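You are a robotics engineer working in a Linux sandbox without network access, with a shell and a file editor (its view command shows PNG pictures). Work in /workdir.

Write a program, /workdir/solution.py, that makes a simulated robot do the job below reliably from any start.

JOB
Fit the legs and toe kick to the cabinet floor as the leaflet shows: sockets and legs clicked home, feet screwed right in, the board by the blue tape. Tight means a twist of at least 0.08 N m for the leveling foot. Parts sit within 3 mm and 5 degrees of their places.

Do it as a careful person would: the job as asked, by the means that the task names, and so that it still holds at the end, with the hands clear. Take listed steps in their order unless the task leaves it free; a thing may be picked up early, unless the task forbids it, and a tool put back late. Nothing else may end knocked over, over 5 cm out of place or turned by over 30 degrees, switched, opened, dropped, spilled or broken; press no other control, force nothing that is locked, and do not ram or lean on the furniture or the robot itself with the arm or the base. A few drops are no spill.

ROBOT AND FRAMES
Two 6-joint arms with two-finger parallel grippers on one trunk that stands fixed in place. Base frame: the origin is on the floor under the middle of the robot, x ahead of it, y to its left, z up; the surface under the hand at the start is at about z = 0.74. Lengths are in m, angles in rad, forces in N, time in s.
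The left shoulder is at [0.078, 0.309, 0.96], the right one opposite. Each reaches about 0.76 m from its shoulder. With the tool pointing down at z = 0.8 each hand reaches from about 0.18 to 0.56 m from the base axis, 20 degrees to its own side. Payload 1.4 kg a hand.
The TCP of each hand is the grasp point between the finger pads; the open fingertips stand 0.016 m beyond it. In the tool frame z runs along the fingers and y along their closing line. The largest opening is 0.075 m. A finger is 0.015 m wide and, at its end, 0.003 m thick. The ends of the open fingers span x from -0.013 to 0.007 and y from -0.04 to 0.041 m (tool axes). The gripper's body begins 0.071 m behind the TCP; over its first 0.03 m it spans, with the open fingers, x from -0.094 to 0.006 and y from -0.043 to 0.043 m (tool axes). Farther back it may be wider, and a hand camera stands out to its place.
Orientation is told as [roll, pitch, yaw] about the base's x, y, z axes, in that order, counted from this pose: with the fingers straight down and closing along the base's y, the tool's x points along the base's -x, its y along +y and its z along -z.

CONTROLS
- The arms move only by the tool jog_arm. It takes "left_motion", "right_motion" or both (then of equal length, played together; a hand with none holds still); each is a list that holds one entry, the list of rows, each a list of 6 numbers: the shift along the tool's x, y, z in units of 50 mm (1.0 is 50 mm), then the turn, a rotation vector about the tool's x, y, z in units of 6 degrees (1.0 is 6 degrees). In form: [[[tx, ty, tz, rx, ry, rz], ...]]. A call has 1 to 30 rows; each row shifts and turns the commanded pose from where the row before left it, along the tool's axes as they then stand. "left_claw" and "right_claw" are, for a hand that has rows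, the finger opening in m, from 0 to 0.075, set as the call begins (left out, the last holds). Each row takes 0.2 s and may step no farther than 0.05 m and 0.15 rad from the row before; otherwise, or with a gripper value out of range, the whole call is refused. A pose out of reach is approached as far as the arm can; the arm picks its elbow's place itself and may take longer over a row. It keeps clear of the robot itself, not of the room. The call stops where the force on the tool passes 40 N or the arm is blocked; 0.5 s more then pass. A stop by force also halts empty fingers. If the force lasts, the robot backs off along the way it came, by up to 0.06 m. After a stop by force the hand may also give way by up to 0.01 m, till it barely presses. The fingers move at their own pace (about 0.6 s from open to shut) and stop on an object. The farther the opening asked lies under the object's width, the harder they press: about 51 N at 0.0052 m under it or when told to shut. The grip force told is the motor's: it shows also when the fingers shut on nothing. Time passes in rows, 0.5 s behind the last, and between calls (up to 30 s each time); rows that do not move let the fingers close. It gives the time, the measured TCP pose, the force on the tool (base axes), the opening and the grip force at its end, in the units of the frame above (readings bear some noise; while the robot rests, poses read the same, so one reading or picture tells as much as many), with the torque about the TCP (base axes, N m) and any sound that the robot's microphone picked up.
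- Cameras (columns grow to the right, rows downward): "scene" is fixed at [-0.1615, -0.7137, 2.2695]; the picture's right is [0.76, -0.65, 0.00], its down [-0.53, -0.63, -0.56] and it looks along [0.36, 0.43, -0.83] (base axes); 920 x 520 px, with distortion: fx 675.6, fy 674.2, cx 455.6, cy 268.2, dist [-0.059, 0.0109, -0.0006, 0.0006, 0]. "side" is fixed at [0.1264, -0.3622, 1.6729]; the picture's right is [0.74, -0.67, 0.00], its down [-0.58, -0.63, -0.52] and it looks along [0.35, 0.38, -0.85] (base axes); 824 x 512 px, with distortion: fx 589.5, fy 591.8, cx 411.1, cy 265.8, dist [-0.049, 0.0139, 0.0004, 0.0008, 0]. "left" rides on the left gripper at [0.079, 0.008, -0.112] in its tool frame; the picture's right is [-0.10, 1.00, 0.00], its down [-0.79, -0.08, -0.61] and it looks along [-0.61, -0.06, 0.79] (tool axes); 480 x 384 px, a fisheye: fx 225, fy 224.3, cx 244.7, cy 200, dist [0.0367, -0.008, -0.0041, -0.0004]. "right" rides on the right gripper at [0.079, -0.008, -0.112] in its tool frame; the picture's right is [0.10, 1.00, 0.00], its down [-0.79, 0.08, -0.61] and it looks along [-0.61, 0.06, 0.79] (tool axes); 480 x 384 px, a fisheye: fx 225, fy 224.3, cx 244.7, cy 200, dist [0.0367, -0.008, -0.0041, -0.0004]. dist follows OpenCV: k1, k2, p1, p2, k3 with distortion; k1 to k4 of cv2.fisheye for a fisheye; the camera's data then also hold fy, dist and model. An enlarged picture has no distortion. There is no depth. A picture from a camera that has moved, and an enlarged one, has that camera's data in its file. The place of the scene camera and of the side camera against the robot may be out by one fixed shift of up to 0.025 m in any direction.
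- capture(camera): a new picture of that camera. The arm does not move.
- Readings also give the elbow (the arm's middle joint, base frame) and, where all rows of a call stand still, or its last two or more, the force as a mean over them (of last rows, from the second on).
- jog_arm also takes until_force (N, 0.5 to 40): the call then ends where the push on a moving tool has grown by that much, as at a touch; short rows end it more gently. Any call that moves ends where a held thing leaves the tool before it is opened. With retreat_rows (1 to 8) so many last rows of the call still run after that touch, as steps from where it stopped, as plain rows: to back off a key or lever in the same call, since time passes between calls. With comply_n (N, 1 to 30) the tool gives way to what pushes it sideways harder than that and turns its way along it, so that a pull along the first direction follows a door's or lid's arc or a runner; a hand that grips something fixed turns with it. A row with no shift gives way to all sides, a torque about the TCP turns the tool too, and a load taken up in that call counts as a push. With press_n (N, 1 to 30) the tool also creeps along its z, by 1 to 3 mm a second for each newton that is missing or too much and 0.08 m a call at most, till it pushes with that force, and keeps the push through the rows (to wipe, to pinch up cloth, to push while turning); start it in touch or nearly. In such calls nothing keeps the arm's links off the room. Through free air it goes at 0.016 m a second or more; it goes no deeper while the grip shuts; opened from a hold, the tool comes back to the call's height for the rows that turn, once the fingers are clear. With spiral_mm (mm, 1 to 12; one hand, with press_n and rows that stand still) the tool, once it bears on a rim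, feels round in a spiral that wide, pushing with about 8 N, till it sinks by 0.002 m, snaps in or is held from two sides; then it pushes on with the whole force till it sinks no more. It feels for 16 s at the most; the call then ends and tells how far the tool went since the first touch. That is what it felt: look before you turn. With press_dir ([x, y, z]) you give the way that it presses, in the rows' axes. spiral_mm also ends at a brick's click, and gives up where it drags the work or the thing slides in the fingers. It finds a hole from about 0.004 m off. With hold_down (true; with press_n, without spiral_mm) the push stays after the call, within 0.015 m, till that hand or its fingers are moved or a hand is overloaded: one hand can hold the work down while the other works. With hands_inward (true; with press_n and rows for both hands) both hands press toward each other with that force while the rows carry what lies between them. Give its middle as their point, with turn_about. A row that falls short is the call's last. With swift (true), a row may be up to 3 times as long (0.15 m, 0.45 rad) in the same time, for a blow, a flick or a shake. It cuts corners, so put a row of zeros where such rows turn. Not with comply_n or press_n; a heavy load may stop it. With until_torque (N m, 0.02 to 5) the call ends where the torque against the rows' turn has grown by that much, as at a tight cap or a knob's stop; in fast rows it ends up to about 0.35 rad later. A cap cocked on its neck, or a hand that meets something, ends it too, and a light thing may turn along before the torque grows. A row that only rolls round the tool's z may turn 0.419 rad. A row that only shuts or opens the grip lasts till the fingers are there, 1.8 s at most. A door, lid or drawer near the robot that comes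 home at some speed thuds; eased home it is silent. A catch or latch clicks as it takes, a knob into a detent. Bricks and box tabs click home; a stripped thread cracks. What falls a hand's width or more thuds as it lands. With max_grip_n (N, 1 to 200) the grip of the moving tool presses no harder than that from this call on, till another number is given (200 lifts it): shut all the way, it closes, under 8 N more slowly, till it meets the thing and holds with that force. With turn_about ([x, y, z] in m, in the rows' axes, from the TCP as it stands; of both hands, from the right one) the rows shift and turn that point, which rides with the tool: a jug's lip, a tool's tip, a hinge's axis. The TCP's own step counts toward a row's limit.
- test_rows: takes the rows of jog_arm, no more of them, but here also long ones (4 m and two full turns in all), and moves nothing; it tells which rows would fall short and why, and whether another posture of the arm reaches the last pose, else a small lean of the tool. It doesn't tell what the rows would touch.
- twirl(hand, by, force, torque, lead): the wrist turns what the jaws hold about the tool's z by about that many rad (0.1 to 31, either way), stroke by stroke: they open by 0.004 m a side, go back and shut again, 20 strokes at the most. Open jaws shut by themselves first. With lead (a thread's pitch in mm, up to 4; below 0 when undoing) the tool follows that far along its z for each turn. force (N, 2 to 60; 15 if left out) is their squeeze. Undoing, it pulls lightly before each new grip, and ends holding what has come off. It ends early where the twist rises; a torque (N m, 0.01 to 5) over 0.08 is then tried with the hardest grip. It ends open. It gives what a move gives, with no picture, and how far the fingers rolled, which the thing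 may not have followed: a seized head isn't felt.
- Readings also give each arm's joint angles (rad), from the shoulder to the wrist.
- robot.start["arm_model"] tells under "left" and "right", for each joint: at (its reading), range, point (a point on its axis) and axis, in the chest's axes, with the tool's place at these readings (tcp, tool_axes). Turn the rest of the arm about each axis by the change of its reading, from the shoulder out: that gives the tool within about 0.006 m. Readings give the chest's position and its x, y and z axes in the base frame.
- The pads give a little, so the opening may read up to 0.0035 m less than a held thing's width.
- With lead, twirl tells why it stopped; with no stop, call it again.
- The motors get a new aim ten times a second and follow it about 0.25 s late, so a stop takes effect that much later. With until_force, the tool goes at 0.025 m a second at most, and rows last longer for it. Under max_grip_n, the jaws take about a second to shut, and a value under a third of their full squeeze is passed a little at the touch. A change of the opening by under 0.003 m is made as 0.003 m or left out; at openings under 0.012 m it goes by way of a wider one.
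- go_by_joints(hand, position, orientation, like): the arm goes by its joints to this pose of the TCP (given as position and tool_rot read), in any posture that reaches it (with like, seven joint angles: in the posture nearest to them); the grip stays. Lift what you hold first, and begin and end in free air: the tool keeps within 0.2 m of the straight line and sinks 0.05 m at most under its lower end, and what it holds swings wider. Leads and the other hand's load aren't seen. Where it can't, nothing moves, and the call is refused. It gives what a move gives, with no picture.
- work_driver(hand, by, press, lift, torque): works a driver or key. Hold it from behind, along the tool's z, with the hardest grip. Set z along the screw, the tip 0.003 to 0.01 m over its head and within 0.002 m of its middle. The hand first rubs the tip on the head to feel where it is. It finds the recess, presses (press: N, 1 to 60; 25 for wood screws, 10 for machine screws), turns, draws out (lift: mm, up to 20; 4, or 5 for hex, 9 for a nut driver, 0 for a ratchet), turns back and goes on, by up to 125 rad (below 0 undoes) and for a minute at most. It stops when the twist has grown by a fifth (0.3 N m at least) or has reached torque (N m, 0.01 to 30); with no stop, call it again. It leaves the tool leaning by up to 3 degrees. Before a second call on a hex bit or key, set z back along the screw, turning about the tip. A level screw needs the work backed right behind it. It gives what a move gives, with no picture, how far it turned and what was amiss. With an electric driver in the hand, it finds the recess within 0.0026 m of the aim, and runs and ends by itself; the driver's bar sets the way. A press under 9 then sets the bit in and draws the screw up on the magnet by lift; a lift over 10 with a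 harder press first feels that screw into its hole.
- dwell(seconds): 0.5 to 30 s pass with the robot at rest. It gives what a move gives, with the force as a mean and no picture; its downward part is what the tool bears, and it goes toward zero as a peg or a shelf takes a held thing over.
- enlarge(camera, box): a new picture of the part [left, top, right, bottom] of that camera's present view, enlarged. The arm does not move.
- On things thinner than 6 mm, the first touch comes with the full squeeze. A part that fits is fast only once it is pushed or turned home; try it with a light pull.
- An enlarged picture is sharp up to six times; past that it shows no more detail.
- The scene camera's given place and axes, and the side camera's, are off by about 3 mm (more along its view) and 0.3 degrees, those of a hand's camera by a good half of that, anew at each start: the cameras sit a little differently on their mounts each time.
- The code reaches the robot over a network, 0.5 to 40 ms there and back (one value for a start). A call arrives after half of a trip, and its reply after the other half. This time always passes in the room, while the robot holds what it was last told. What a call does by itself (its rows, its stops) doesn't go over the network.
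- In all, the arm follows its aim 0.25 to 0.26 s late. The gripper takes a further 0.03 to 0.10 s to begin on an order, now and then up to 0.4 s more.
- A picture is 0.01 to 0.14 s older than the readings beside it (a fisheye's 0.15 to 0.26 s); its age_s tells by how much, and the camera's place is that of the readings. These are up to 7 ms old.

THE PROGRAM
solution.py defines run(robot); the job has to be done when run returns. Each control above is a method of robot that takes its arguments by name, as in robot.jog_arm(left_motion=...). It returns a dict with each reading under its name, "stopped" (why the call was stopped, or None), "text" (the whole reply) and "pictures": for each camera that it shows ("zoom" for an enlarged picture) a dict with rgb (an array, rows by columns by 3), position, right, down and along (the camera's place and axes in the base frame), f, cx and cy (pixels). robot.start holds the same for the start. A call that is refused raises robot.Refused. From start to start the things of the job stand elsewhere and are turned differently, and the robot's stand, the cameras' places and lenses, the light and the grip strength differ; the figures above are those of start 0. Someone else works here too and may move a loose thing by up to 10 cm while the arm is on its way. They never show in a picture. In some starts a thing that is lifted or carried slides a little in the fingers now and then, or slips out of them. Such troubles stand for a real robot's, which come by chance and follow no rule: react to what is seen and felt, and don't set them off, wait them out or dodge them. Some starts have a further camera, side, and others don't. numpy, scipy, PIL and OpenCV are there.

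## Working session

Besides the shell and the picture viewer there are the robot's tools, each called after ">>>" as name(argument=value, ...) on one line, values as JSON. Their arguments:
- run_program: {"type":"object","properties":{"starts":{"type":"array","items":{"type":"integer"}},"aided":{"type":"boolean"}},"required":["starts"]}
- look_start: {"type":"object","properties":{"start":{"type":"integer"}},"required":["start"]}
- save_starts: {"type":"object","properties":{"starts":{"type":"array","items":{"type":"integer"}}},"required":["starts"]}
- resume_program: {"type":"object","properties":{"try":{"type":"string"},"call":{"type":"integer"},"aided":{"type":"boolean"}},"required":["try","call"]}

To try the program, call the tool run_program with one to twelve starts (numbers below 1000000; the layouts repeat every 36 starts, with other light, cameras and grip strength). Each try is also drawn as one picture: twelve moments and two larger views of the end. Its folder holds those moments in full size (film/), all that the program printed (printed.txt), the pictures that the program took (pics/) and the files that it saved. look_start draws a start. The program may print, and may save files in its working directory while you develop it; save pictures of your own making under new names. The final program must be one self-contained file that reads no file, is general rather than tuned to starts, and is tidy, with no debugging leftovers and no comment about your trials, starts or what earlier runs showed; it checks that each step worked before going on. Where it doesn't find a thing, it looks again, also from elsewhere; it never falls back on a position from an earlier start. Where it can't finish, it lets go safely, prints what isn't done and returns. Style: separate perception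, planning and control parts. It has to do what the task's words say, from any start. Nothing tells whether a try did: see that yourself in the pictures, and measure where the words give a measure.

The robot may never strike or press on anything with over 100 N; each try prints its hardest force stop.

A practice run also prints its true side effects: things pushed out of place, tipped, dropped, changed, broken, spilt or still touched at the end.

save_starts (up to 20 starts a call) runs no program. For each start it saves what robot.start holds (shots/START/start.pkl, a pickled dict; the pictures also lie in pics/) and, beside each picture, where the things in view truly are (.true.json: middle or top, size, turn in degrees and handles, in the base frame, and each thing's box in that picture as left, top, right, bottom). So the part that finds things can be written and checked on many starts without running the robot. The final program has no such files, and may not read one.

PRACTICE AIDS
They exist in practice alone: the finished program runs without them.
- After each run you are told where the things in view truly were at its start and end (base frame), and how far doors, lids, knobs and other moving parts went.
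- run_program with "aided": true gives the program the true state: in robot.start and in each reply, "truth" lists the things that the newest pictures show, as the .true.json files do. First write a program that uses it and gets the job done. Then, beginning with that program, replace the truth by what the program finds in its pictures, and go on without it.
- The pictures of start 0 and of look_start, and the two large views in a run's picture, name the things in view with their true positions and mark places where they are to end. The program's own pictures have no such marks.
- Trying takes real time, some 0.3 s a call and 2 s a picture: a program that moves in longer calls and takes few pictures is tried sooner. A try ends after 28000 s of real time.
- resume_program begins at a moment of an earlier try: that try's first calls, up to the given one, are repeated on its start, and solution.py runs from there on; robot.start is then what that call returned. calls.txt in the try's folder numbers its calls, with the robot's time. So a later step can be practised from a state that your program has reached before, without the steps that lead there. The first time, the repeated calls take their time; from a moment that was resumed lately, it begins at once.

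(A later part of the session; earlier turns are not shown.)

```bash
cd /workdir; cat src/f_fit.py
```

```text
DIP = 7 * MM  # fine moves end with this much of a descent
FULL_TURN = 2 * np.pi * THREAD_LENGTH / THREAD_PITCH  # takes a foot to the end of its thread
FREE_RUN, SURELY_TIGHT = FULL_TURN - 45 * DEG, FULL_TURN + 90 * DEG
TIGHT = 0.08  # N m
BOARD_WEIGHT = 3.0
# A fingertip's stroke on the back of a clip's ring: millimetres outward and down, then newtons outward and down.
RING_STROKE = [(6, 1.5, 3.5, 0), (6, 8, 3.5, 3), (6, 8, 3.5, 0), (5, 8, 1, 0), (1, 8, 0, 0), (-12, 7, 0, 0)]
RUNNING_PUSH, TIGHTENING_PUSH = 5.0, 13.0  # these raise the friction of the socket, against which a foot is turned


class Fitter:
    """The hands' skills. Each checks its result and raises Setback if that is amiss."""

    def __init__(self, world, planner, scout):
        self.world, self.planner, self.scout = world, planner, scout

    # ---------------------------------------------------------------- taking and leaving

    def over(self, arm, tool, thing):
        """The tool's pose, raised until the fingertips clear the top of the thing."""
        top = apply(thing.pose, thing.shape.corners)[:, 2].max()
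        return self.planner.above(arm, tool, max(HOVER, top + 28 * MM - tool[2, 3]))

    def rise_from(self, arm, thing):
        """Lift the open fingers clear of a thing."""
        top = apply(thing.pose, thing.shape.corners)[:, 2].max()
        arm.steer(self.planner.way_up(arm, max(HOVER, top + 28 * MM - arm.pose[2, 3])), step=7 * MM)

    def close_in(self, arm, thing, grasp, opening, measure, alone=True):
        """Bring the open fingers round a thing, measuring it anew on the way. They stay over whatever their tips touch."""
        planned, raised = thing.middle, 0.0
        self.scout.go(arm, arm.linkage.read_joints(self.over(arm, thing.pose @ grasp, thing)), opening, alone)
        for count in range(7):
            measure(count > 0)
            goal = shift(0, 0, raised) @ thing.pose @ grasp
            if np.linalg.norm(thing.middle - planned) > 25 * MM or arm.linkage.slack(arm.linkage.read_joints(goal)) < -0.05:
                raise Setback(f"the {thing.shape.name} is not where the hand can take it")
            if np.linalg.norm(place_of(goal) - place_of(arm.pose)) < (1.5 + 0.3 * count) * MM:
                break
            stopped = arm.steer(goal, 6 * MM, DIP, until_force=10)
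            short = arm.pose[2, 3] - goal[2, 3]
            if stopped or short > 2.5 * MM and arm.read_pose[2, 3] - arm.aim[2, 3] > 4.5 * MM:
                raised += max(short, 0) + 1 * MM
                if raised > 7.5 * MM:
                    raise Setback(f"something is in the fingers' way to the {thing.shape.name}")
        arm.tare()

    def seize(self, move):
        """Close the fingers on a loose thing; returns the opening with which they came."""
        arm, thing = move.arm, move.thing
        opening = self.planner.roomy_costs(arm, (thing.pose @ move.grasp)[None], move.width, HOVER, [thing])[1][0]
        self.close_in(arm, thing, move.grasp, opening, lambda again: self.scout.sight(arm, thing, again))
        arm.grip()
        self.world.loose.remove(thing)
        arm.load = Load(thing, inverse(arm.pose) @ thing.pose, move.width)
        arm.load.seat[1, 3] -= apply(arm.load.seat, thing.shape.middle)[1]
        return opening

    def take(self, move):
        arm, thing, opening = move.arm, move.thing, self.seize(move)
        if not arm.holds(move.width) or arm.steer(self.planner.above(arm, arm.pose, HOVER), 8 * MM, until_force=14):
            self.world.lose(thing)
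            self.let_go(arm, opening)
            raise Setback(f"the {thing.shape.name} did not come up with the hand")
        self.check_hold(arm)
        if not self.scout.sight_load(arm, 0.0):
            raise Setback(f"the {thing.shape.name} in the hand can't be made out")
        aside = np.clip(apply(arm.load.seat, thing.shape.middle)[1], -2 * MM, 2 * MM)
        arm.linkage.errors[12] -= aside / 2
        arm.load.seat[1, 3] -= aside / 2

    @staticmethod
    def check_hold(arm):
        if not arm.holds(arm.load.width):
            raise Setback(f"the {arm.load.thing.shape.name} slipped out of the hand")

    def let_go(self, arm, opening):
        """Open the fingers and lift them clear of what they held."""
        thing = arm.load.thing
        arm.relax()
        thing.pose, arm.load = arm.pose @ arm.load.seat, None
        arm.play([], claw=opening, rest=4)
        self.rise_from(arm, thing)

    def carry(self, arm, goal, rise, pressed=False):
        """Bring the load over its goal; returns the goal as spun for the arm, and the opening to let go with."""
        goal, opening = self.planner.spin_for(arm, goal, rise, pressed)
        self.scout.go(arm, arm.linkage.read_joints(shift(0, 0, rise) @ goal @ inverse(arm.load.seat)))
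        self.check_hold(arm)
        return goal, opening

    def set_down(self, arm, goal):
        """Stand or lay the load on the panel."""
        thing = arm.load.thing
        goal, opening = self.carry(arm, goal, 22 * MM)
        seen_level = inverse(self.world.panel.pose)
        goal = self.scout.sight_panel(arm, arm.view()).pose @ seen_level @ goal
        if thing.shape is not BOARD:
            self.scout.sight_load(arm, 0.2)
        goal = spun_like(goal, thing.pose) if thing.shape.round else goal
        for height in (9 * MM, 5 * MM):
            arm.steer(shift(0, 0, height) @ goal @ inverse(arm.load.seat), 6 * MM, DIP)
        arm.tare()
        arm.steer(shift(0, 0, -2.5 * MM) @ goal @ inverse(arm.load.seat), step=1.5 * MM, until_force=3.5)
        self.let_go(arm, opening)
        self.world.loose.append(thing)
        if thing.shape is not BOARD:
            self.scout.sight(arm, thing)

    def back_off(self, arm):
        """Lift a hand out from among the parts."""
        arm.relax()
        if self.planner.clearance(arm, arm.joints[None], arm.width, load=arm.load)[0] < 15 * MM:
            if not arm.load and 5 * MM < arm.width < 60 * MM:
                arm.play([], claw=arm.width + 12 * MM, rest=4)
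            arm.steer(self.planner.way_up(arm, 45 * MM), step=6 * MM, until_force=20)

    def put_aside(self, arm):
        """Set the load down wherever the hand can."""
        self.set_down(arm, self.planner.resting_place(arm))

    def lower_and_let_go(self, arm):
        """As a last resort, lower the load straight down until it rests on something, and leave it there."""
        arm.tare()
        bottom = apply(arm.pose @ arm.load.seat, arm.load.thing.shape.corners)[:, 2].min()
        arm.steer(shift(0, 0, TABLE_Z - bottom) @ arm.pose, step=2 * MM, until_force=4)
        self.let_go(arm, opening_for(arm.load.width))

    def rake(self, thing, arm, tool, draw):
        """Hook a part that is too far to grasp and draw it nearer, without the push from above that would tip it."""
        self.close_in(arm, thing, inverse(thing.pose) @ tool, 0.0, lambda again: self.scout.sight(arm, thing, again))
        start = shift(0, 0, 1 * MM) @ arm.pose
        for share in (0.08, 0.2, 0.5, 1):
            if arm.steer(shift(*share * draw) @ start, step=4 * MM, until_force=12):
                break
        thing.pose = shift(*place_of(arm.pose) - place_of(start)) @ thing.pose
        self.world.lose(thing)
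        self.unhook(arm, draw)

    def unhook(self, arm, draw):
        arm.relax()
        arm.steer(self.planner.above(arm, shift(*-6 * MM * unit(draw)) @ arm.pose, 40 * MM), step=6 * MM)

    def pull_panel(self, arm, tool, draw):
        """Hook the panel's far edge with the shut fingertips, and draw the panel a little nearer."""
        panel = self.world.panel
        hook = inverse(panel.pose) @ tool
        self.scout.go(arm, arm.linkage.read_joints(self.planner.above(arm, tool, 25 * MM)), 0.0)
        for height in (14 * MM, 9 * MM):
            self.scout.sight_panel(arm, arm.view())
            arm.steer(self.planner.above(arm, panel.pose @ hook, height), step=6 * MM, until_force=8)
        arm.tare()
        arm.steer(panel.pose @ hook, step=1.5 * MM, until_force=3)
        shares = np.linspace(0, 1, 12)[:, None]
        poses, push = shift(*(shares * (draw + 7 * MM * unit(draw))).T) @ arm.pose, 6 * unit(draw) - 2.5 * UP
        arm.bear(poses, np.minimum(4 * shares, 1) * push, FINGERTIP, [arm.lag] * len(poses), until_force=22)
        self.unhook(arm, draw)
        self.world.move_panel(shift(*draw) @ panel.pose)
        self.scout.check_panel()

    # ---------------------------------------------------------------- putting parts in

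    def line_up(self, arm, gauge):
        """Steer the load to just over the mouth of its place, as the gauge shows it; returns its home."""
        load, shape = arm.load, arm.load.thing.shape
        for count in range(10):
            self.check_hold(arm)
            home = gauge()
            home = spun_like(home, load.thing.pose) if shape.round else home
            misses = apply(inverse(home) @ load.thing.pose, TIPS.get(shape, np.zeros((1, 3))))
            misses[:, :2] -= TIPS.get(shape, np.zeros((1, 3)))[:, :2]
            gap, aside = misses[:, 2].min() - DEPTH[shape], np.linalg.norm(misses[:, :2], axis=1).max()
            askew = np.linalg.norm(rotation_vector(load.thing.pose @ inverse(home)))
            near = (0.45 + 0.2 * count + 0.8 * (shape is BOARD)) * MM
            if count and gap < 8 * MM and aside < near and askew < (1.2 + 0.2 * count) * DEG:
                break
            if askew > 5 * DEG and np.isinf(self.planner.pose_costs(arm, (home @ inverse(load.seat))[None], load.width, 0, reserve=0)[0]):
                raise Setback(f"the {shape.name} has shifted in the hand")
            wanted = home @ shift(0, 0, DEPTH[shape] + (4.5 if count else 6.5) * MM)
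            if askew < 0.7 * DEG and shape is not BOARD:
                wanted[:3, :3] = load.thing.pose[:3, :3]
            arm.steer(wanted @ inverse(load.seat), 4 * MM, DIP, until_force=9)
        return home

    def slide_in(self, arm, gauge, rest=0.0):
        """Slide the load into the mouth of its place and on toward its rest height.

        Returns the plunge and its depth at which the load is to rest, or None twice if the load does not enter.
        """
        load, shape = arm.load, arm.load.thing.shape
        for _ in range(2):
            home = self.line_up(arm, gauge)
            height = apply(inverse(home) @ load.thing.pose, TIPS.get(shape, np.zeros((1, 3))))[:, 2].mean()
            plunge, mouth = Plunge(arm, place_of(load.seat) * (shape is not BOARD), -home[:3, 2]), height - DEPTH[shape]
            plunge.go(mouth + 8 * MM)
            if plunge.depth < mouth + 5 * MM:
                plunge.wiggle(5, 2.5 * MM)
                plunge.go(mouth + 9 * MM)
            self.check_hold(arm)
            if plunge.depth > mouth + 5 * MM:
                plunge.go(height - rest + 1 * MM, until_force=7)
                return plunge, height - rest
            plunge.go(mouth - 9 * MM)
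        return None, None

    @staticmethod
    def press_home(plunge, force, done):
        """Press until done; in between, let the hand give way to whatever wedges the load."""
        for attempt in range(3):
            if not done():
                if attempt:
                    plunge.arm.relax()
                    plunge.start = shift(*-plunge.depth * plunge.down) @ plunge.arm.pose
                    plunge.wiggle(min(force, 12), 1.5 * MM)
                plunge.press(force + 3 * attempt, done)

    def present(self, arm, hole):
        """Bring the load over its place and see how it now sits in the hand; returns the opening to let go with.

        A leg is measured on the way, over the bare panel, for its end is lost against a dark socket.
        """
        shape = arm.load.thing.shape
        home, rise = self.world.home(shape, hole), DEPTH[shape] + 18 * MM
        if shape is LEG:
            inward = 70 * MM * unit((place_of(self.world.panel.pose) - place_of(home)) * [1, 1, 0])
            goal = self.planner.spin_for(arm, home, rise, True)[0]
            joints = arm.linkage.read_joints(shift(*inward + rise * UP) @ goal @ inverse(arm.load.seat))
            if arm.linkage.slack(joints) > SLACK / 2:
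                self.scout.go(arm, joints)
                self.check_hold(arm)
                self.scout.sight_load(arm, 0.18)
        opening = self.carry(arm, home, rise, shape in CLICKING)[1]
        if shape is not LEG:
            self.scout.sight_load(arm, 0.22)
        return opening

    def insert(self, arm, hole, lean):
        """Slide the load into its place and press it home; what takes it may lean by so many degrees."""
        shape, clicks = arm.load.thing.shape, arm.clicks
        rest = THREAD_LENGTH if shape is FOOT else 0.0
        for _ in range(2):
            opening = self.present(arm, hole)
            plunge, bottom = self.slide_in(arm, lambda: self.scout.gauge(arm, hole, lean), rest)
            if plunge:
                break
        else:
            raise Setback(f"the {shape.name} would not go into its place")
        if shape in CLICKING:
            self.press_home(plunge, 32, lambda: arm.clicks > clicks or plunge.depth > bottom + 12 * MM)
        else:
            plunge.press(5)
            self.press_home(plunge, 7, lambda: plunge.depth > bottom - (4 if shape is FOOT else 2) * MM)
        unheard = shape in CLICKING and arm.clicks <= clicks
        self.leave(arm, hole, opening, rest, -np.inf if unheard else 3.5 * MM, arm.clicks > clicks)

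    def press_again(self, move, hole):
        """Grip a part that stands in its place without having clicked, and press it home."""
        arm, opening = move.arm, self.seize(move)
        self.check_hold(arm)
        clicks = arm.clicks
        self.press_home(Plunge(arm, place_of(arm.load.seat)), 32, lambda: arm.clicks > clicks)
        self.leave(arm, hole, opening, 0.0, (3.5 if arm.clicks > clicks else 1.5) * MM, arm.clicks > clicks)

    def leave(self, arm, hole, opening, rest, tolerance, clicked):
        """Let go of a part in its place, and see that it stands within the tolerance of its rest height."""
        thing, shape, home = arm.load.thing, arm.load.thing.shape, clicked
        self.let_go(arm, opening)
        thing.pose = self.world.home(shape, hole) @ shift(0, 0, rest)
        self.world.fitted[shape, hole] = thing
        try:
            height = self.scout.height_of_fitted(arm, shape, hole, rise=2.5 if clicked else 5)
            home = clicked if height is None else height < rest + tolerance
        finally:
            if not home:
                self.world.unfit(shape, hole)
        if not home:
            raise Setback(f"the {shape.name} did not go right home")

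    # ---------------------------------------------------------------- the board

    def follow_panel(self, arm, board):
        """From above the board shows poorly, so a hand finds its way to it by the panel."""
        local = inverse(self.world.panel.pose) @ board.pose
        self.scout.match_panel(arm, arm.view())
        board.pose = self.world.panel.pose @ local

    def draw_board(self, board, squeeze):
        """Lift the board out of its stand by both ends, and stand it on the table nearer to the panel."""
        (pincher, pinch), (presser, touch) = self.planner.end_holds(board)
        back = -np.sign(pinch[0, 3])  # along the board, toward the end that is pressed on
        self.close_in(presser, board, shift(back * 9 * MM) @ touch, 0.0, lambda again: self.follow_panel(presser, board))
        self.close_in(pincher, board, pinch, BOARD_OPENING, lambda again: self.follow_panel(pincher, board), alone=False)
        pincher.grip(30)
        back, draw = back * board.pose[:3, 0], self.planner.board_shift(board)
        presser.steer(shift(*-9 * MM * back) @ presser.pose, step=3 * MM)
        clamp, rise, half = Clamp({presser: -back, pincher: back}), 28 * MM * UP, BOARD_WEIGHT / 2
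        try:
            for offset, lift in ((np.zeros(3), 0), (rise / 2, half), (rise, half), (rise + draw, half)):
                clamp.go(offset, squeeze, lift)
                if pincher.width < 9 * MM or clamp.closure > 35 * MM:
                    raise Setback("the fingers slid off the board's ends")
            board.pose = shift(*draw) @ board.pose
        finally:
            clamp.go(np.r_[clamp.offset[:2], -2 * MM], squeeze, -0.5)
            clamp.go(clamp.offset, 0, max_grip_n=5)
            pincher.play([], claw=BOARD_OPENING, rest=4)
            presser.steer(shift(*12 * MM * back) @ presser.pose, step=4 * MM)
            for arm in (presser, pincher):
                self.rise_from(arm, board)

    def take_board(self, move, pinch):
        """Pinch the board lightly, so that it swings into line with the fingers, and only then grip it hard and lift it.

        Returns False if its stand keeps it from swinging, or wedges it.
        """
        arm, board = move.arm, move.thing
        self.close_in(arm, board, pinch, BOARD_OPENING, lambda again: self.follow_panel(arm, board))
        arm.grip(25)
        if arm.width < move.width + 1.5 * MM:
            arm.relax()
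            arm.grip()
            arm.relax()
        height = arm.pose[2, 3]
        if arm.width < move.width + 0.4 * MM:
            arm.steer(self.planner.way_up(arm, 36 * MM), step=3 * MM, until_force=22)
        if arm.pose[2, 3] < height + 22 * MM:
            arm.relax()
            arm.play([], claw=BOARD_OPENING, rest=4)
            self.rise_from(arm, board)
            return False
        self.world.loose.remove(board)
        arm.load = Load(board, inverse(move.grasp), move.width)
        self.check_hold(arm)
        if abs(move.grasp[0, 3]) > 20 * MM:  # off its middle, the board may have tipped in the fingers
            self.scout.gauge_held_board(arm, anew=True)
        return True

    def insert_board(self, arm):
        """Slide the board down into both channels; it arrives with its foot swung away from the legs."""
        arrival = self.planner.board_lean(arm) @ shift(0, 9 * MM, 0) @ turn("x", 7 * DEG)
        self.carry(arm, self.world.home(BOARD, None) @ arrival, DEPTH[BOARD] + 25 * MM)
        self.scout.gauge_held_board(arm, anew=True)
        lean, nudge = self.planner.board_lean(arm), Nudge(arm)
        plunge, bottom = self.slide_in(arm, lambda: self.scout.gauge_held_board(arm) @ lean)
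        if not plunge:
            raise Setback("the board would not go into the clips")
        plunge.press(8)
        if plunge.depth < bottom - 4 * MM:
            self.press_home(plunge, 14, lambda: plunge.depth > bottom - 4 * MM)
        arm.relax()
        self.leave_board(nudge)

    def stand_board(self, nudge, along):
        """Stand the board on the floors of its channels, against their inner walls and so far along from their middle."""
        arm = nudge.arm
        arm.steer(shift(0, 0, 3 * MM) @ arm.pose, step=2 * MM)
        home = self.scout.gauge_held_board(arm)
        _, aside, height = apply(inverse(home) @ arm.load.thing.pose, TIPS[BOARD]).T
        if np.abs(aside).max() > 6 * MM or height.max() > 10 * MM:
            raise Setback("the board is not in its channels")
        inward, home = -home[:3, 1], home @ shift(along, 0, 0) @ turn("x", -1 * DEG)
        nudge.to(home @ shift(0, 0, 2.5 * MM))
        for height in (2.0, 0.0):
            nudge.to(home @ shift(0, -1.2 * MM, height * MM), 1.0 * inward)

    def square_clips(self, touches):
        """Stroke the clips' rings down onto their flanges while pushing them out against their sockets, and ease off.

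        A clip has play on its socket, and lies tipped over under the board until its ring has been drawn out so.
        """
        for (arm, hole), touch in touches.items():
            over = self.world.home(CLIP, hole) @ shift(0, -13 * MM, 13 * MM) @ touch
            self.scout.go(arm, arm.linkage.read_joints(over), 0.0, alone=len(touches) == 1)
            for back in (8 * MM, 5 * MM):
                self.scout.sight_panel(arm, arm.view())
                arm.steer(self.world.home(CLIP, hole) @ shift(0, -back, 0) @ touch, 5 * MM, DIP)
        outward = self.world.panel.pose[:3, 1]
        clamp = Clamp({arm: outward for arm, _ in touches})
        for ahead, depth, push, weight in RING_STROKE:
            clamp.go((ahead * outward - depth * UP) * MM, push, -weight)
        for arm, _ in touches:
            arm.steer(self.planner.above(arm, arm.pose, 20 * MM), step=6 * MM)

    def regrip_board(self, arm, load):
        arm.steer(self.world.home(BOARD, None) @ inverse(load.seat), step=2 * MM)
        arm.grip(18)
        arm.grip()
        self.world.loose.remove(load.thing)
        arm.load = load
        self.check_hold(arm)

    def leave_board(self, nudge):
        """Stand the board in the middle of its channels and let go of it; grip it again for as long as it is off the middle."""
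        arm, load, along = nudge.arm, nudge.arm.load, 0.0
        for count in range(5):
            if count:
                self.regrip_board(arm, load)
            self.stand_board(nudge, along)
            arm.play([], claw=LEAVING_OPENING, rest=10)
            arm.load = None
            self.world.loose.append(load.thing)
            miss = self.scout.gauge_left_board(arm, load.thing)
            if miss is None or abs(miss[0]) < (1.2 + 0.2 * count) * MM:
                break
            along = np.clip(along - 0.6 * miss[0], -3 * MM, 3 * MM)
        self.rise_from(arm, load.thing)
        if not self.right_board(load.thing):
            raise Setback("the board stands off its place")

    def right_board(self, board):
        """Square the clips under the board for as long as it leans in them; returns whether it then stands in its place."""
        for count in range(4):
            for touches in self.planner.ring_touches() if count else ():
                self.square_clips(touches)
            miss = self.scout.inspect_board(board)
            if miss is None:
                raise Setback("the board can't be made out in its clips")
            if abs(miss[1]) < (2.3 + 0.2 * count) * MM and abs(miss[3]) < 3.5 * DEG:
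                break
        else:
            raise Setback("the board leans in its clips")
        if np.linalg.norm(miss[:3]) < 2.8 * MM:
            self.world.loose.remove(board)
            self.world.fitted[BOARD, None] = board
        return (BOARD, None) in self.world.fitted

    # ---------------------------------------------------------------- screwing

    def foot_height(self, arm, hole):
        height = self.scout.height_of_fitted(arm, FOOT, hole)
        if height is None:
            raise Setback("the foot to be screwed in can't be made out")
        return height

    def stroke(self, crank, hole, steps, push):
        def counted():
            for step in steps:
                self.world.turned[hole] += step
                yield step

        crank.stroke(counted(), push)

    def watch_crank(self, crank, hole):
        """Check that the open hand is still round the foot's home, and that the foot sinks as it should; in doubt, from two sides."""
        height = self.foot_height(crank.arm, hole)
        if np.linalg.norm(crank.miss(self.world.home(FOOT, hole))[:2]) > 6.5 * MM:
            raise Setback("the hand has strayed from the foot")
        if abs(height - crank.height) > 3.2 * MM:
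            first, self.world.fitted[FOOT, hole].pose = crank.angle, self.world.home(FOOT, hole) @ shift(0, 0, crank.height)
            crank.swing(crank.sweep * (first < crank.sweep / 2))
            height = self.foot_height(crank.arm, hole)
            crank.swing(first)
        if abs(height - crank.height) > 3.2 * MM:
            self.world.turned[hole] = np.clip(FULL_TURN * (1 - (height - 1 * MM) / THREAD_LENGTH), 0, FREE_RUN)
            self.world.tight.discard(hole)
            raise Setback("the foot does not follow its thread")

    def screw(self, hole):
        """Screw a foot in until it is tight."""
        foot, turned = self.world.fitted[FOOT, hole], self.world.turned
        height = THREAD_LENGTH * max(1 - turned[hole] / FULL_TURN, 0)
        foot.pose = self.world.home(FOOT, hole) @ shift(0, 0, THREAD_LENGTH / 2)
        arm, grasp, sweep = self.planner.stroke(foot)
        foot.pose = self.world.home(FOOT, hole) @ shift(0, 0, height)
        self.close_in(arm, foot, grasp, opening_for(FOOT_WIDTH), lambda again: self.foot_height(arm, hole))
        crank = Crank(arm, self.world.home(FOOT, hole), grasp, sweep, height)
        crank.rehearse(lambda: self.scout.sight_panel(arm, arm.view()) and self.world.home(FOOT, hole))
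        while turned[hole] < FREE_RUN - 1 * DEG:
            self.stroke(crank, hole, [min(sweep, FREE_RUN - turned[hole])], RUNNING_PUSH)
            self.watch_crank(crank, hole)
        (self.tighten_with_clip if hole in CLIP_HOLES else self.tighten)(crank, hole)
        self.watch_crank(crank, hole)
        self.world.screwed.add(hole)
        self.rise_from(arm, foot)

    def tighten(self, crank, hole):
        """Turn a foot on past the end of its thread, where its leg turns along, and press harder until the twist is enough."""
        push = TIGHTENING_PUSH
        while hole not in self.world.tight:
            if push > 2 * TIGHTENING_PUSH:
                raise Setback("the foot does not come tight")
            self.stroke(crank, hole, np.array([0.8, 0.1, 0.1]) * crank.sweep, push)
            if self.world.turned[hole] > SURELY_TIGHT:
                push += 4
                if crank.added_twist > TIGHT:
                    self.world.tight.add(hole)

    def tighten_with_clip(self, crank, hole):
        """Turn a foot on in small steps until it is tight, while the other hand's camera watches the clip on its leg.

        A clip that is taken past its home is taken on round, for turning back would loosen the foot.
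        """
        channel, span, world = apply(self.world.home(CLIP, hole), CLIP_CHANNEL.middle), 24 * DEG, self.world
        seen = []  # the clip's turn, and the foot's

        def next_step():
            """How far to turn on; None if the clip is hidden where it matters."""
            yaw = self.scout.clip_turn(watcher, hole)
            if yaw is None:
                far = hole in world.tight and seen and seen[-1][0] % (2 * np.pi) + seen[-1][1] - world.turned[hole] > 2 * span
                return span if far else None
            seen.append((yaw, world.turned[hole]))
            yaws = np.array(seen)[:, 0]
            followed = wrap(np.median(yaws[:5]) - yaws[-2:])
            if followed.min() > 2.5 * DEG or crank.added_twist > TIGHT * (1.2 if followed[-1] > 1 * DEG else 1.8):
                world.tight.add(hole)
            if hole not in world.tight:
                return (0.2 if followed[-1] > 2.5 * DEG else 1.5 if followed[-1] > 1 * DEG else 3.2) * DEG
            left = yaw % (2 * np.pi)
            return 0.0 if abs(yaw) < 4.5 * DEG else max(left - 14 * DEG, 0.7 * left)

        def steps():
            room = span
            while room > 1 * DEG and (step := next_step()):
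                yield min(room, step)
                room -= step

        for count, (share, slant) in enumerate([(0, 50), (0.5, 35), (1, 60), (0.25, 25), (0.75, 45)]):
            first, turned = share * (crank.sweep - span), world.turned[hole]
            crank.swing(first + span)
            swept = crank.arm.body()
            crank.swing(first)
            watcher = self.scout.post_watcher(crank.arm, channel, 0.38, slant * DEG, swept)
            for _ in range(25):
                step = next_step()
                if step == 0:
                    return
                if step is None:
                    break
                self.stroke(crank, hole, steps(), TIGHTENING_PUSH)
            if count and world.turned[hole] == turned:  # hidden from two places, the channel stands behind its leg
                self.stroke(crank, hole, [span], TIGHTENING_PUSH)
        raise Setback("the clip does not come round to its place")
```

```bash
cd /workdir; cat src/g_job.py; cat mock.py
```

```text
# ======================================================================================
# The job
# ======================================================================================


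class Job:
    """Takes the leaflet's steps in their order, and goes on after a setback."""

    TRIES = 10

    def __init__(self, robot):
        self.world = World()
        self.arms = [Arm(robot, side) for side in ("left", "right")]
        self.planner = Planner(self.world, self.arms)
        self.scout = Scout(self.world, self.arms, self.planner)
        self.fitter = Fitter(self.world, self.planner, self.scout)

    @property
    def holder(self):
        return next((arm for arm in self.arms if arm.load), None)

    # ---------------------------------------------------------------- the steps

    def prepare(self, attempt):
        self.scout.learn_arms()
        self.scout.survey()

    def make_room(self, attempt, board=None):
        """Draw the panel nearer where its far side is at the end of the arms' reach, or the board needs the room."""
        pull = None if attempt else self.planner.panel_pull(board)
        if pull:
            self.fitter.pull_panel(*pull)

    def bring(self, shape, hole, attempt):
        """Make one move toward having a part of that shape in its place."""
        if self.world.last_seen is not None or not self.world.at_hand(shape):
            self.scout.look_into(shape, hole)
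            self.scout.find_missing()
        for thing in self.world.at_hand(shape):
            self.scout.learn_ends(thing)
        things = [thing for thing in self.world.at_hand(shape) if thing.ends_known]
        if not things:
            raise Setback(f"no {shape.name} is at hand")
        self.world.move_panel(level(self.world.panel.pose, PANEL_Z))
        home = self.world.home(shape, hole)
        in_place = [thing for thing in things if np.linalg.norm((thing.middle - place_of(home))[:2]) < 30 * MM]
        on_panel = [thing for thing in things if self.world.support(thing.middle) == PANEL_Z]
        moves = (self.planner.next_move(choice, home, attempt) for choice in (in_place, on_panel, things) if choice)
        move = next(filter(None, moves), None)
        if move is None:
            self.fitter.rake(*self.planner.rake(things))
        elif move.final and shape in CLICKING and attempt % 3 < 2 and move.thing.sunk_into(home):
            self.fitter.press_again(move, hole)
        else:
            self.fitter.take(move)
            if move.final:
                self.fitter.insert(move.arm, hole, 1.2 if attempt or shape is FOOT else 0.5)
            else:
                self.fitter.set_down(move.arm, move.goal)

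    def fit(self, shape, hole, attempt):
        for _ in range(8):
            self.bring(shape, hole, attempt)
            if (shape, hole) in self.world.fitted:
                return
        raise Setback(f"no {shape.name} could be brought to its place")

    def screw(self, hole, attempt):
        self.fitter.screw(hole)

    def take_board(self, board, attempt):
        """Take the board; one that no hand can take from behind the panel is first drawn nearer."""
        for drawn in (False, True):
            plan = self.planner.board_move(board)
            if plan and self.fitter.take_board(*plan):
                return
            if drawn or self.world.support(place_of(board.pose)) == PANEL_Z:
                raise Setback("the board could not be taken")
            self.make_room(0, board)
            self.fitter.draw_board(self.scout.find_board(touched=attempt > 0), 10 + attempt)
            board = self.scout.find_board(touched=True)

    def fit_board(self, attempt):
        """Take the board and put it in. After a setback it may be in its clips already; if in hand, it is taken anew now and then."""
        if attempt % 4 == 3 and self.holder:
            self.fitter.put_aside(self.holder)
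        if not self.holder:
            board = self.scout.find_board(touched=attempt > 0)
            miss = place_of(inverse(self.world.home(BOARD, None)) @ board.pose)
            if (np.abs(miss) < np.array([15, 6, 6]) * MM).all() and self.fitter.right_board(board):
                return
            self.take_board(board, attempt)
        self.fitter.insert_board(self.holder)

    # ---------------------------------------------------------------- their order

    def undone(self):
        """The parts that are not yet home, in the leaflet's order; within one kind, the far places come first."""
        def reach(hole):
            return min(np.linalg.norm(place_of(self.world.home(BOARD, hole)) - arm.linkage.base) for arm in self.arms)

        return [(shape, hole) for shape, holes in PLACES.items()
                for hole in (sorted(holes, key=reach, reverse=True) if self.world.panel else holes)
                if (shape, hole) not in self.world.fitted or shape is FOOT and hole not in self.world.screwed]

    def recover(self):
        """Free the hands after a setback, and find again what has gone astray."""
        for arm in self.arms:
            if arm.load and arm.width < arm.load.width and not arm.holds(arm.load.width):
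                self.world.last_seen, arm.load = place_of(arm.pose), None
            self.fitter.back_off(arm)
            if arm.stalls > 2 and not arm.load:
                arm.unwind(PARKED)
        if self.world.panel:
            self.scout.check_panel()
        for arm in self.arms:
            if arm.load and arm.load.thing.shape is not BOARD:
                self.fitter.put_aside(arm)

    def persist(self, step, *args):
        """Try a step until it works; returns whether it did."""
        for attempt in range(self.TRIES):
            try:
                if attempt:
                    self.recover()
                step(*args, attempt)
                return True
            except (Setback, ValueError) as setback:
                print(f"Setback: {setback}.")
        return False

    def work(self):
        for _ in range(3 * len(self.undone())):
            if any(arm.pops for arm in self.arms):
                self.persist(lambda attempt: self.scout.check_clicked())
            if not self.undone():
                return
            shape, hole = self.undone()[0]
            step = [self.screw, hole] if (shape, hole) in self.world.fitted else [self.fit, shape, hole]
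            if not (self.persist(self.fit_board) if shape is BOARD else self.persist(*step)):
                return

    def withdraw(self, attempt):
        """Bring the hands clear of the work, after setting down what they hold."""
        for arm in self.arms:
            if arm.load:
                self.fitter.back_off(arm)
                self.fitter.put_aside(arm)
            self.fitter.back_off(arm)
            self.scout.park(arm)

    def give_up(self):
        for arm in self.arms:
            with suppress(Setback):
                if arm.load:
                    self.fitter.lower_and_let_go(arm)
                self.fitter.back_off(arm)

    def report(self):
        for shape, hole in self.undone():
            print(f"Not done: the {shape.name}" + (f" at the {hole} hole." if hole else "."))
        if not self.undone():
            print("Done: the sockets, clips, legs, feet and the board are fitted.")


def run(robot):
    job = Job(robot)
    if job.persist(job.prepare) and job.persist(job.make_room):
        job.work()
    if not job.persist(job.withdraw):
        job.give_up()
    job.report()
# kinematic mock: python mock.py "[layouts]" [verbose]
import sys,os,types,pickle,time
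os.environ['OMP_NUM_THREADS']='1'
from lib_truth import truth
src=open('/workdir/sol.py').read()
M=types.ModuleType('m');sys.modules['m']=M;exec(compile(src,'sol.py','exec'),M.__dict__)
from m import *
np.set_printoptions(precision=3,suppress=True,linewidth=200)
SH={'leg socket':SOCKET,'cabinet leg':LEG,'leveling foot':FOOT,'toe kick clip':CLIP,'toe kick board':BOARD}
START=pickle.load(open('/workdir/shots/0/start.pkl','rb'))
class Fake:
    Refused=KeyError
    def __init__(s):
        s.start=START;s.t=0;s.n=0;s.pics=0;s.arms={}
    def capture(s,camera): return {'pictures':START['pictures']}
    def jog_arm(s,**k):
        return {x:y for h in ('left','right') if h+'_motion' in k for x,y in s.one(h,k).items()}
    def one(s,h,k):
        a=s.arms[h];T=a.aim.copy();rows=k[h+'_motion'][0];assert len(rows)<=30
        for r in rows:
            assert np.linalg.norm(r[:3])<=1.0001 and np.linalg.norm(r[3:])*6*DEG<=.15
            S=shift(*np.array(r[:3])*.05);S[:3,:3]=Rotation.from_rotvec(np.array(r[3:])*6*DEG).as_matrix();T=T@S
        q=np.clip(a.linkage.backward(T),Linkage.LOW,Linkage.HIGH);T=a.linkage.forward(q);s.t+=.2*len(rows)+.5;s.n+=1
        return {h+'_position':T[:3,3],h+'_tool_rot':Rotation.from_matrix((T@FINGERS_DOWN)[:3,:3]).as_euler('xyz'),h+'_force':[0,0,0],h+'_wrist_torque':[0,0,0],h+'_width':k.get(h+'_claw',a.width),'stopped':None}
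def view(s,point=None,radius=0):
    s.robot.pics+=1;v=type("V",(),dict(linkage=s.linkage,pose=s.linkage.camera_pose(s.joints,s.mount),eye=View.eye))();return v
Arm.view=view
def press(s,*a,**k): s.arm.clicks+=1
Plunge.press=press
_grip=Arm.grip
WID=[.04]
_pb=Fitter.take_board
def pb(s,m,g): WID[0]=.0119+.01*(m.thing.middle[0]>.61 and 'Bdraw' not in LINE);return _pb(s,m,g)
Fitter.take_board=pb
_sz=Fitter.seize
def sz(s,*a): WID[0]=.04;return _sz(s,*a)
Fitter.seize=sz
_glb=Scout.gauge_left_board;NG=[0]
def glb(s,a,b,all_round=False):
    _glb(s,a,b,all_round);return np.array([0,0,0,.2*(not any(x.startswith('Bsq') for x in LINE)),0,0])
Scout.gauge_left_board=glb
def grip(s,*a): _grip(s,*a);s.width=WID[0]
Arm.grip=grip;Arm.holds=lambda s,w:s.width==WID[0]
M.locate=lambda v,sh,g,c:Sighting(g.copy(),doubt(.2,.1),1,1,1)
M.refine=lambda v,sh,p,g,c:Sighting(g.copy(),doubt(.2,.1),1,1,1)
def ct(s,w,h): return wrap(2*DEG-max(0,s.world.turned[h]-1085*DEG))
Scout.clip_turn=ct
_h=Scout.height_of_fitted
def hf(s,arm,shape,hole,*a,**k):
    if shape is FOOT: s.world.fitted[shape,hole].pose=s.world.home(shape,hole)@shift(0,0,max(0,.009*(1-s.world.turned[hole]/(6*np.pi))))
    return _h(s,arm,shape,hole,*a,**k)
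Scout.height_of_fitted=hf
Crank.added_twist=property(lambda s:.2*(s.height==0 and len(s.twists)>28 or s.push==0 and s.height==0))
LOST=[]
_lose=World.lose
def lose(s,t): t.shape is BOARD or LOST.append(t);_lose(s,t)
Scout.find_board=lambda s,touched=0:s.world.at_hand(BOARD)[0]
_db=Fitter.draw_board
def db(s,*a): WID[0]=.012;return _db(s,*a)
Clamp.closure=0
Fitter.draw_board=db
World.lose=lose
def fm(s,*a,**k):
    s.world.loose+=LOST;LOST.clear();s.world.last_seen=None
Scout.find_missing=fm;Scout.look_into=lambda *a:None
LINE=[]
def note(cls,name,f):
    g=getattr(cls,name)
    def h(s,*a,**k):
        LINE.append(f(s,*a));return g(s,*a,**k)
    setattr(cls,name,h)
ang=lambda T:np.arccos(-T[2,2].clip(-1,1))/DEG
note(Fitter,'take',lambda s,m:m.thing.shape.name[0].upper()+m.arm.side[0]+('%.0f'%ang(m.grasp) if m.final else '%.0f'%ang(m.thing.pose@m.grasp)+('_' if m.goal[2,2]<.5 else '^')))
note(Fitter,'rake',lambda s,t,a,tool,d:'RAKE-%s%s%.0f/%.0f'%(t.shape.name,a.side[0],ang(tool),np.linalg.norm(d)/MM))
note(Fitter,'take_board',lambda s,m,g:'B%s x%.0f p%.0f sk%.0f ln%.0f'%(m.arm.side[0],m.grasp[0,3]/MM,ang(m.grasp),np.linalg.norm(rotation_vector(g@inverse(m.grasp)))/DEG,np.arccos(m.goal[2,2].clip(-1,1))/DEG))
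note(Fitter,'square_clips',lambda s,t:'Bsq'+''.join(a.side[0] for a,_ in t))
note(Fitter,'draw_board',lambda s,*a:'Bdraw')
note(Fitter,'pull_panel',lambda s,a,tool,d:'Pull%s%.0f/%.0f'%(a.side[0],ang(tool),np.linalg.norm(d)/MM))
Scout.check_panel=lambda s:None
_st=Planner.stroke
def st(s,f):
    a,g,sw=r=_st(s,f);LINE.append('(%s%.0f/%.0f)'%(a.side[0],ang(g),sw/DEG));return r
Planner.stroke=st
M.print=lambda *a:LINE.append('<<'+' '.join(map(str,a))+'>>')
def make(s,rng=None):
    r=Fake();job=Job(r);r.arms={a.side:a for a in job.arms};W=job.world;W.ground=TABLE_Z;T=truth(s)
    f=[t for t in T if t['name']=='cabinet floor'][0];W.panel=Thing(PANEL,shift(*f['centre'][:2],PANEL_Z)@turn('z',f['yaw']*DEG));W.panel_origin=place_of(W.panel.pose)
    for t in T:
        if t['name'] in SH:
            sh=SH[t['name']];tilt=min(sh.rests,key=lambda a:abs(lean_of(a)-t['tilt']*DEG));tilt=sh.rests[np.random.randint(1,4) if t['centre'][0]>.5 else 3] if sh is CLIP and os.environ.get('FLIP') else tilt;W.loose.append(Thing(sh,sh.resting(np.array(t['centre']),TABLE_Z,tilt,t['yaw']*DEG)))
            if sh is BOARD: W.fixtures.append(Thing(LEAFLET,W.loose[-1].pose@shift({5:-.08,34:-.08,0:.047,7:.09}.get(s,0),.06,0)@LEAFLET_LEAN))
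    W.fixtures+=[Thing(RACK,p) for p in find_strips(W.panel,W.at_hand(SOCKET),W.at_hand(FOOT))]
    if rng is not None:
        for a in job.arms: L=a.linkage;L.errors=rng.normal(size=17)*Linkage.ERROR_SIZE*.9;L.errors[8:11]=0;L.errors[8:11]=place_of(L.forward(L.USUAL)-L.true_pose(L.USUAL))
    return job
if __name__=='__main__':
  for s in eval(sys.argv[1]):
    t0=time.time();LINE.clear();job=make(s,np.random.default_rng(s+int(sys.argv[3])) if len(sys.argv)>3 else None);job.TRIES=3
    job.persist(job.make_room);job.work();job.persist(job.withdraw)
    L=LINE if len(sys.argv)>2 and sys.argv[2]=='1' else [x for x in LINE if x[0] in'<BP' or 'RAKE' in x]
    print(s,'fit',len(job.world.fitted),'n%d t%.0f'%(job.arms[0].robot.n,job.arms[0].robot.t),*L,'%.0fs'%(time.time()-t0),flush=True)
```

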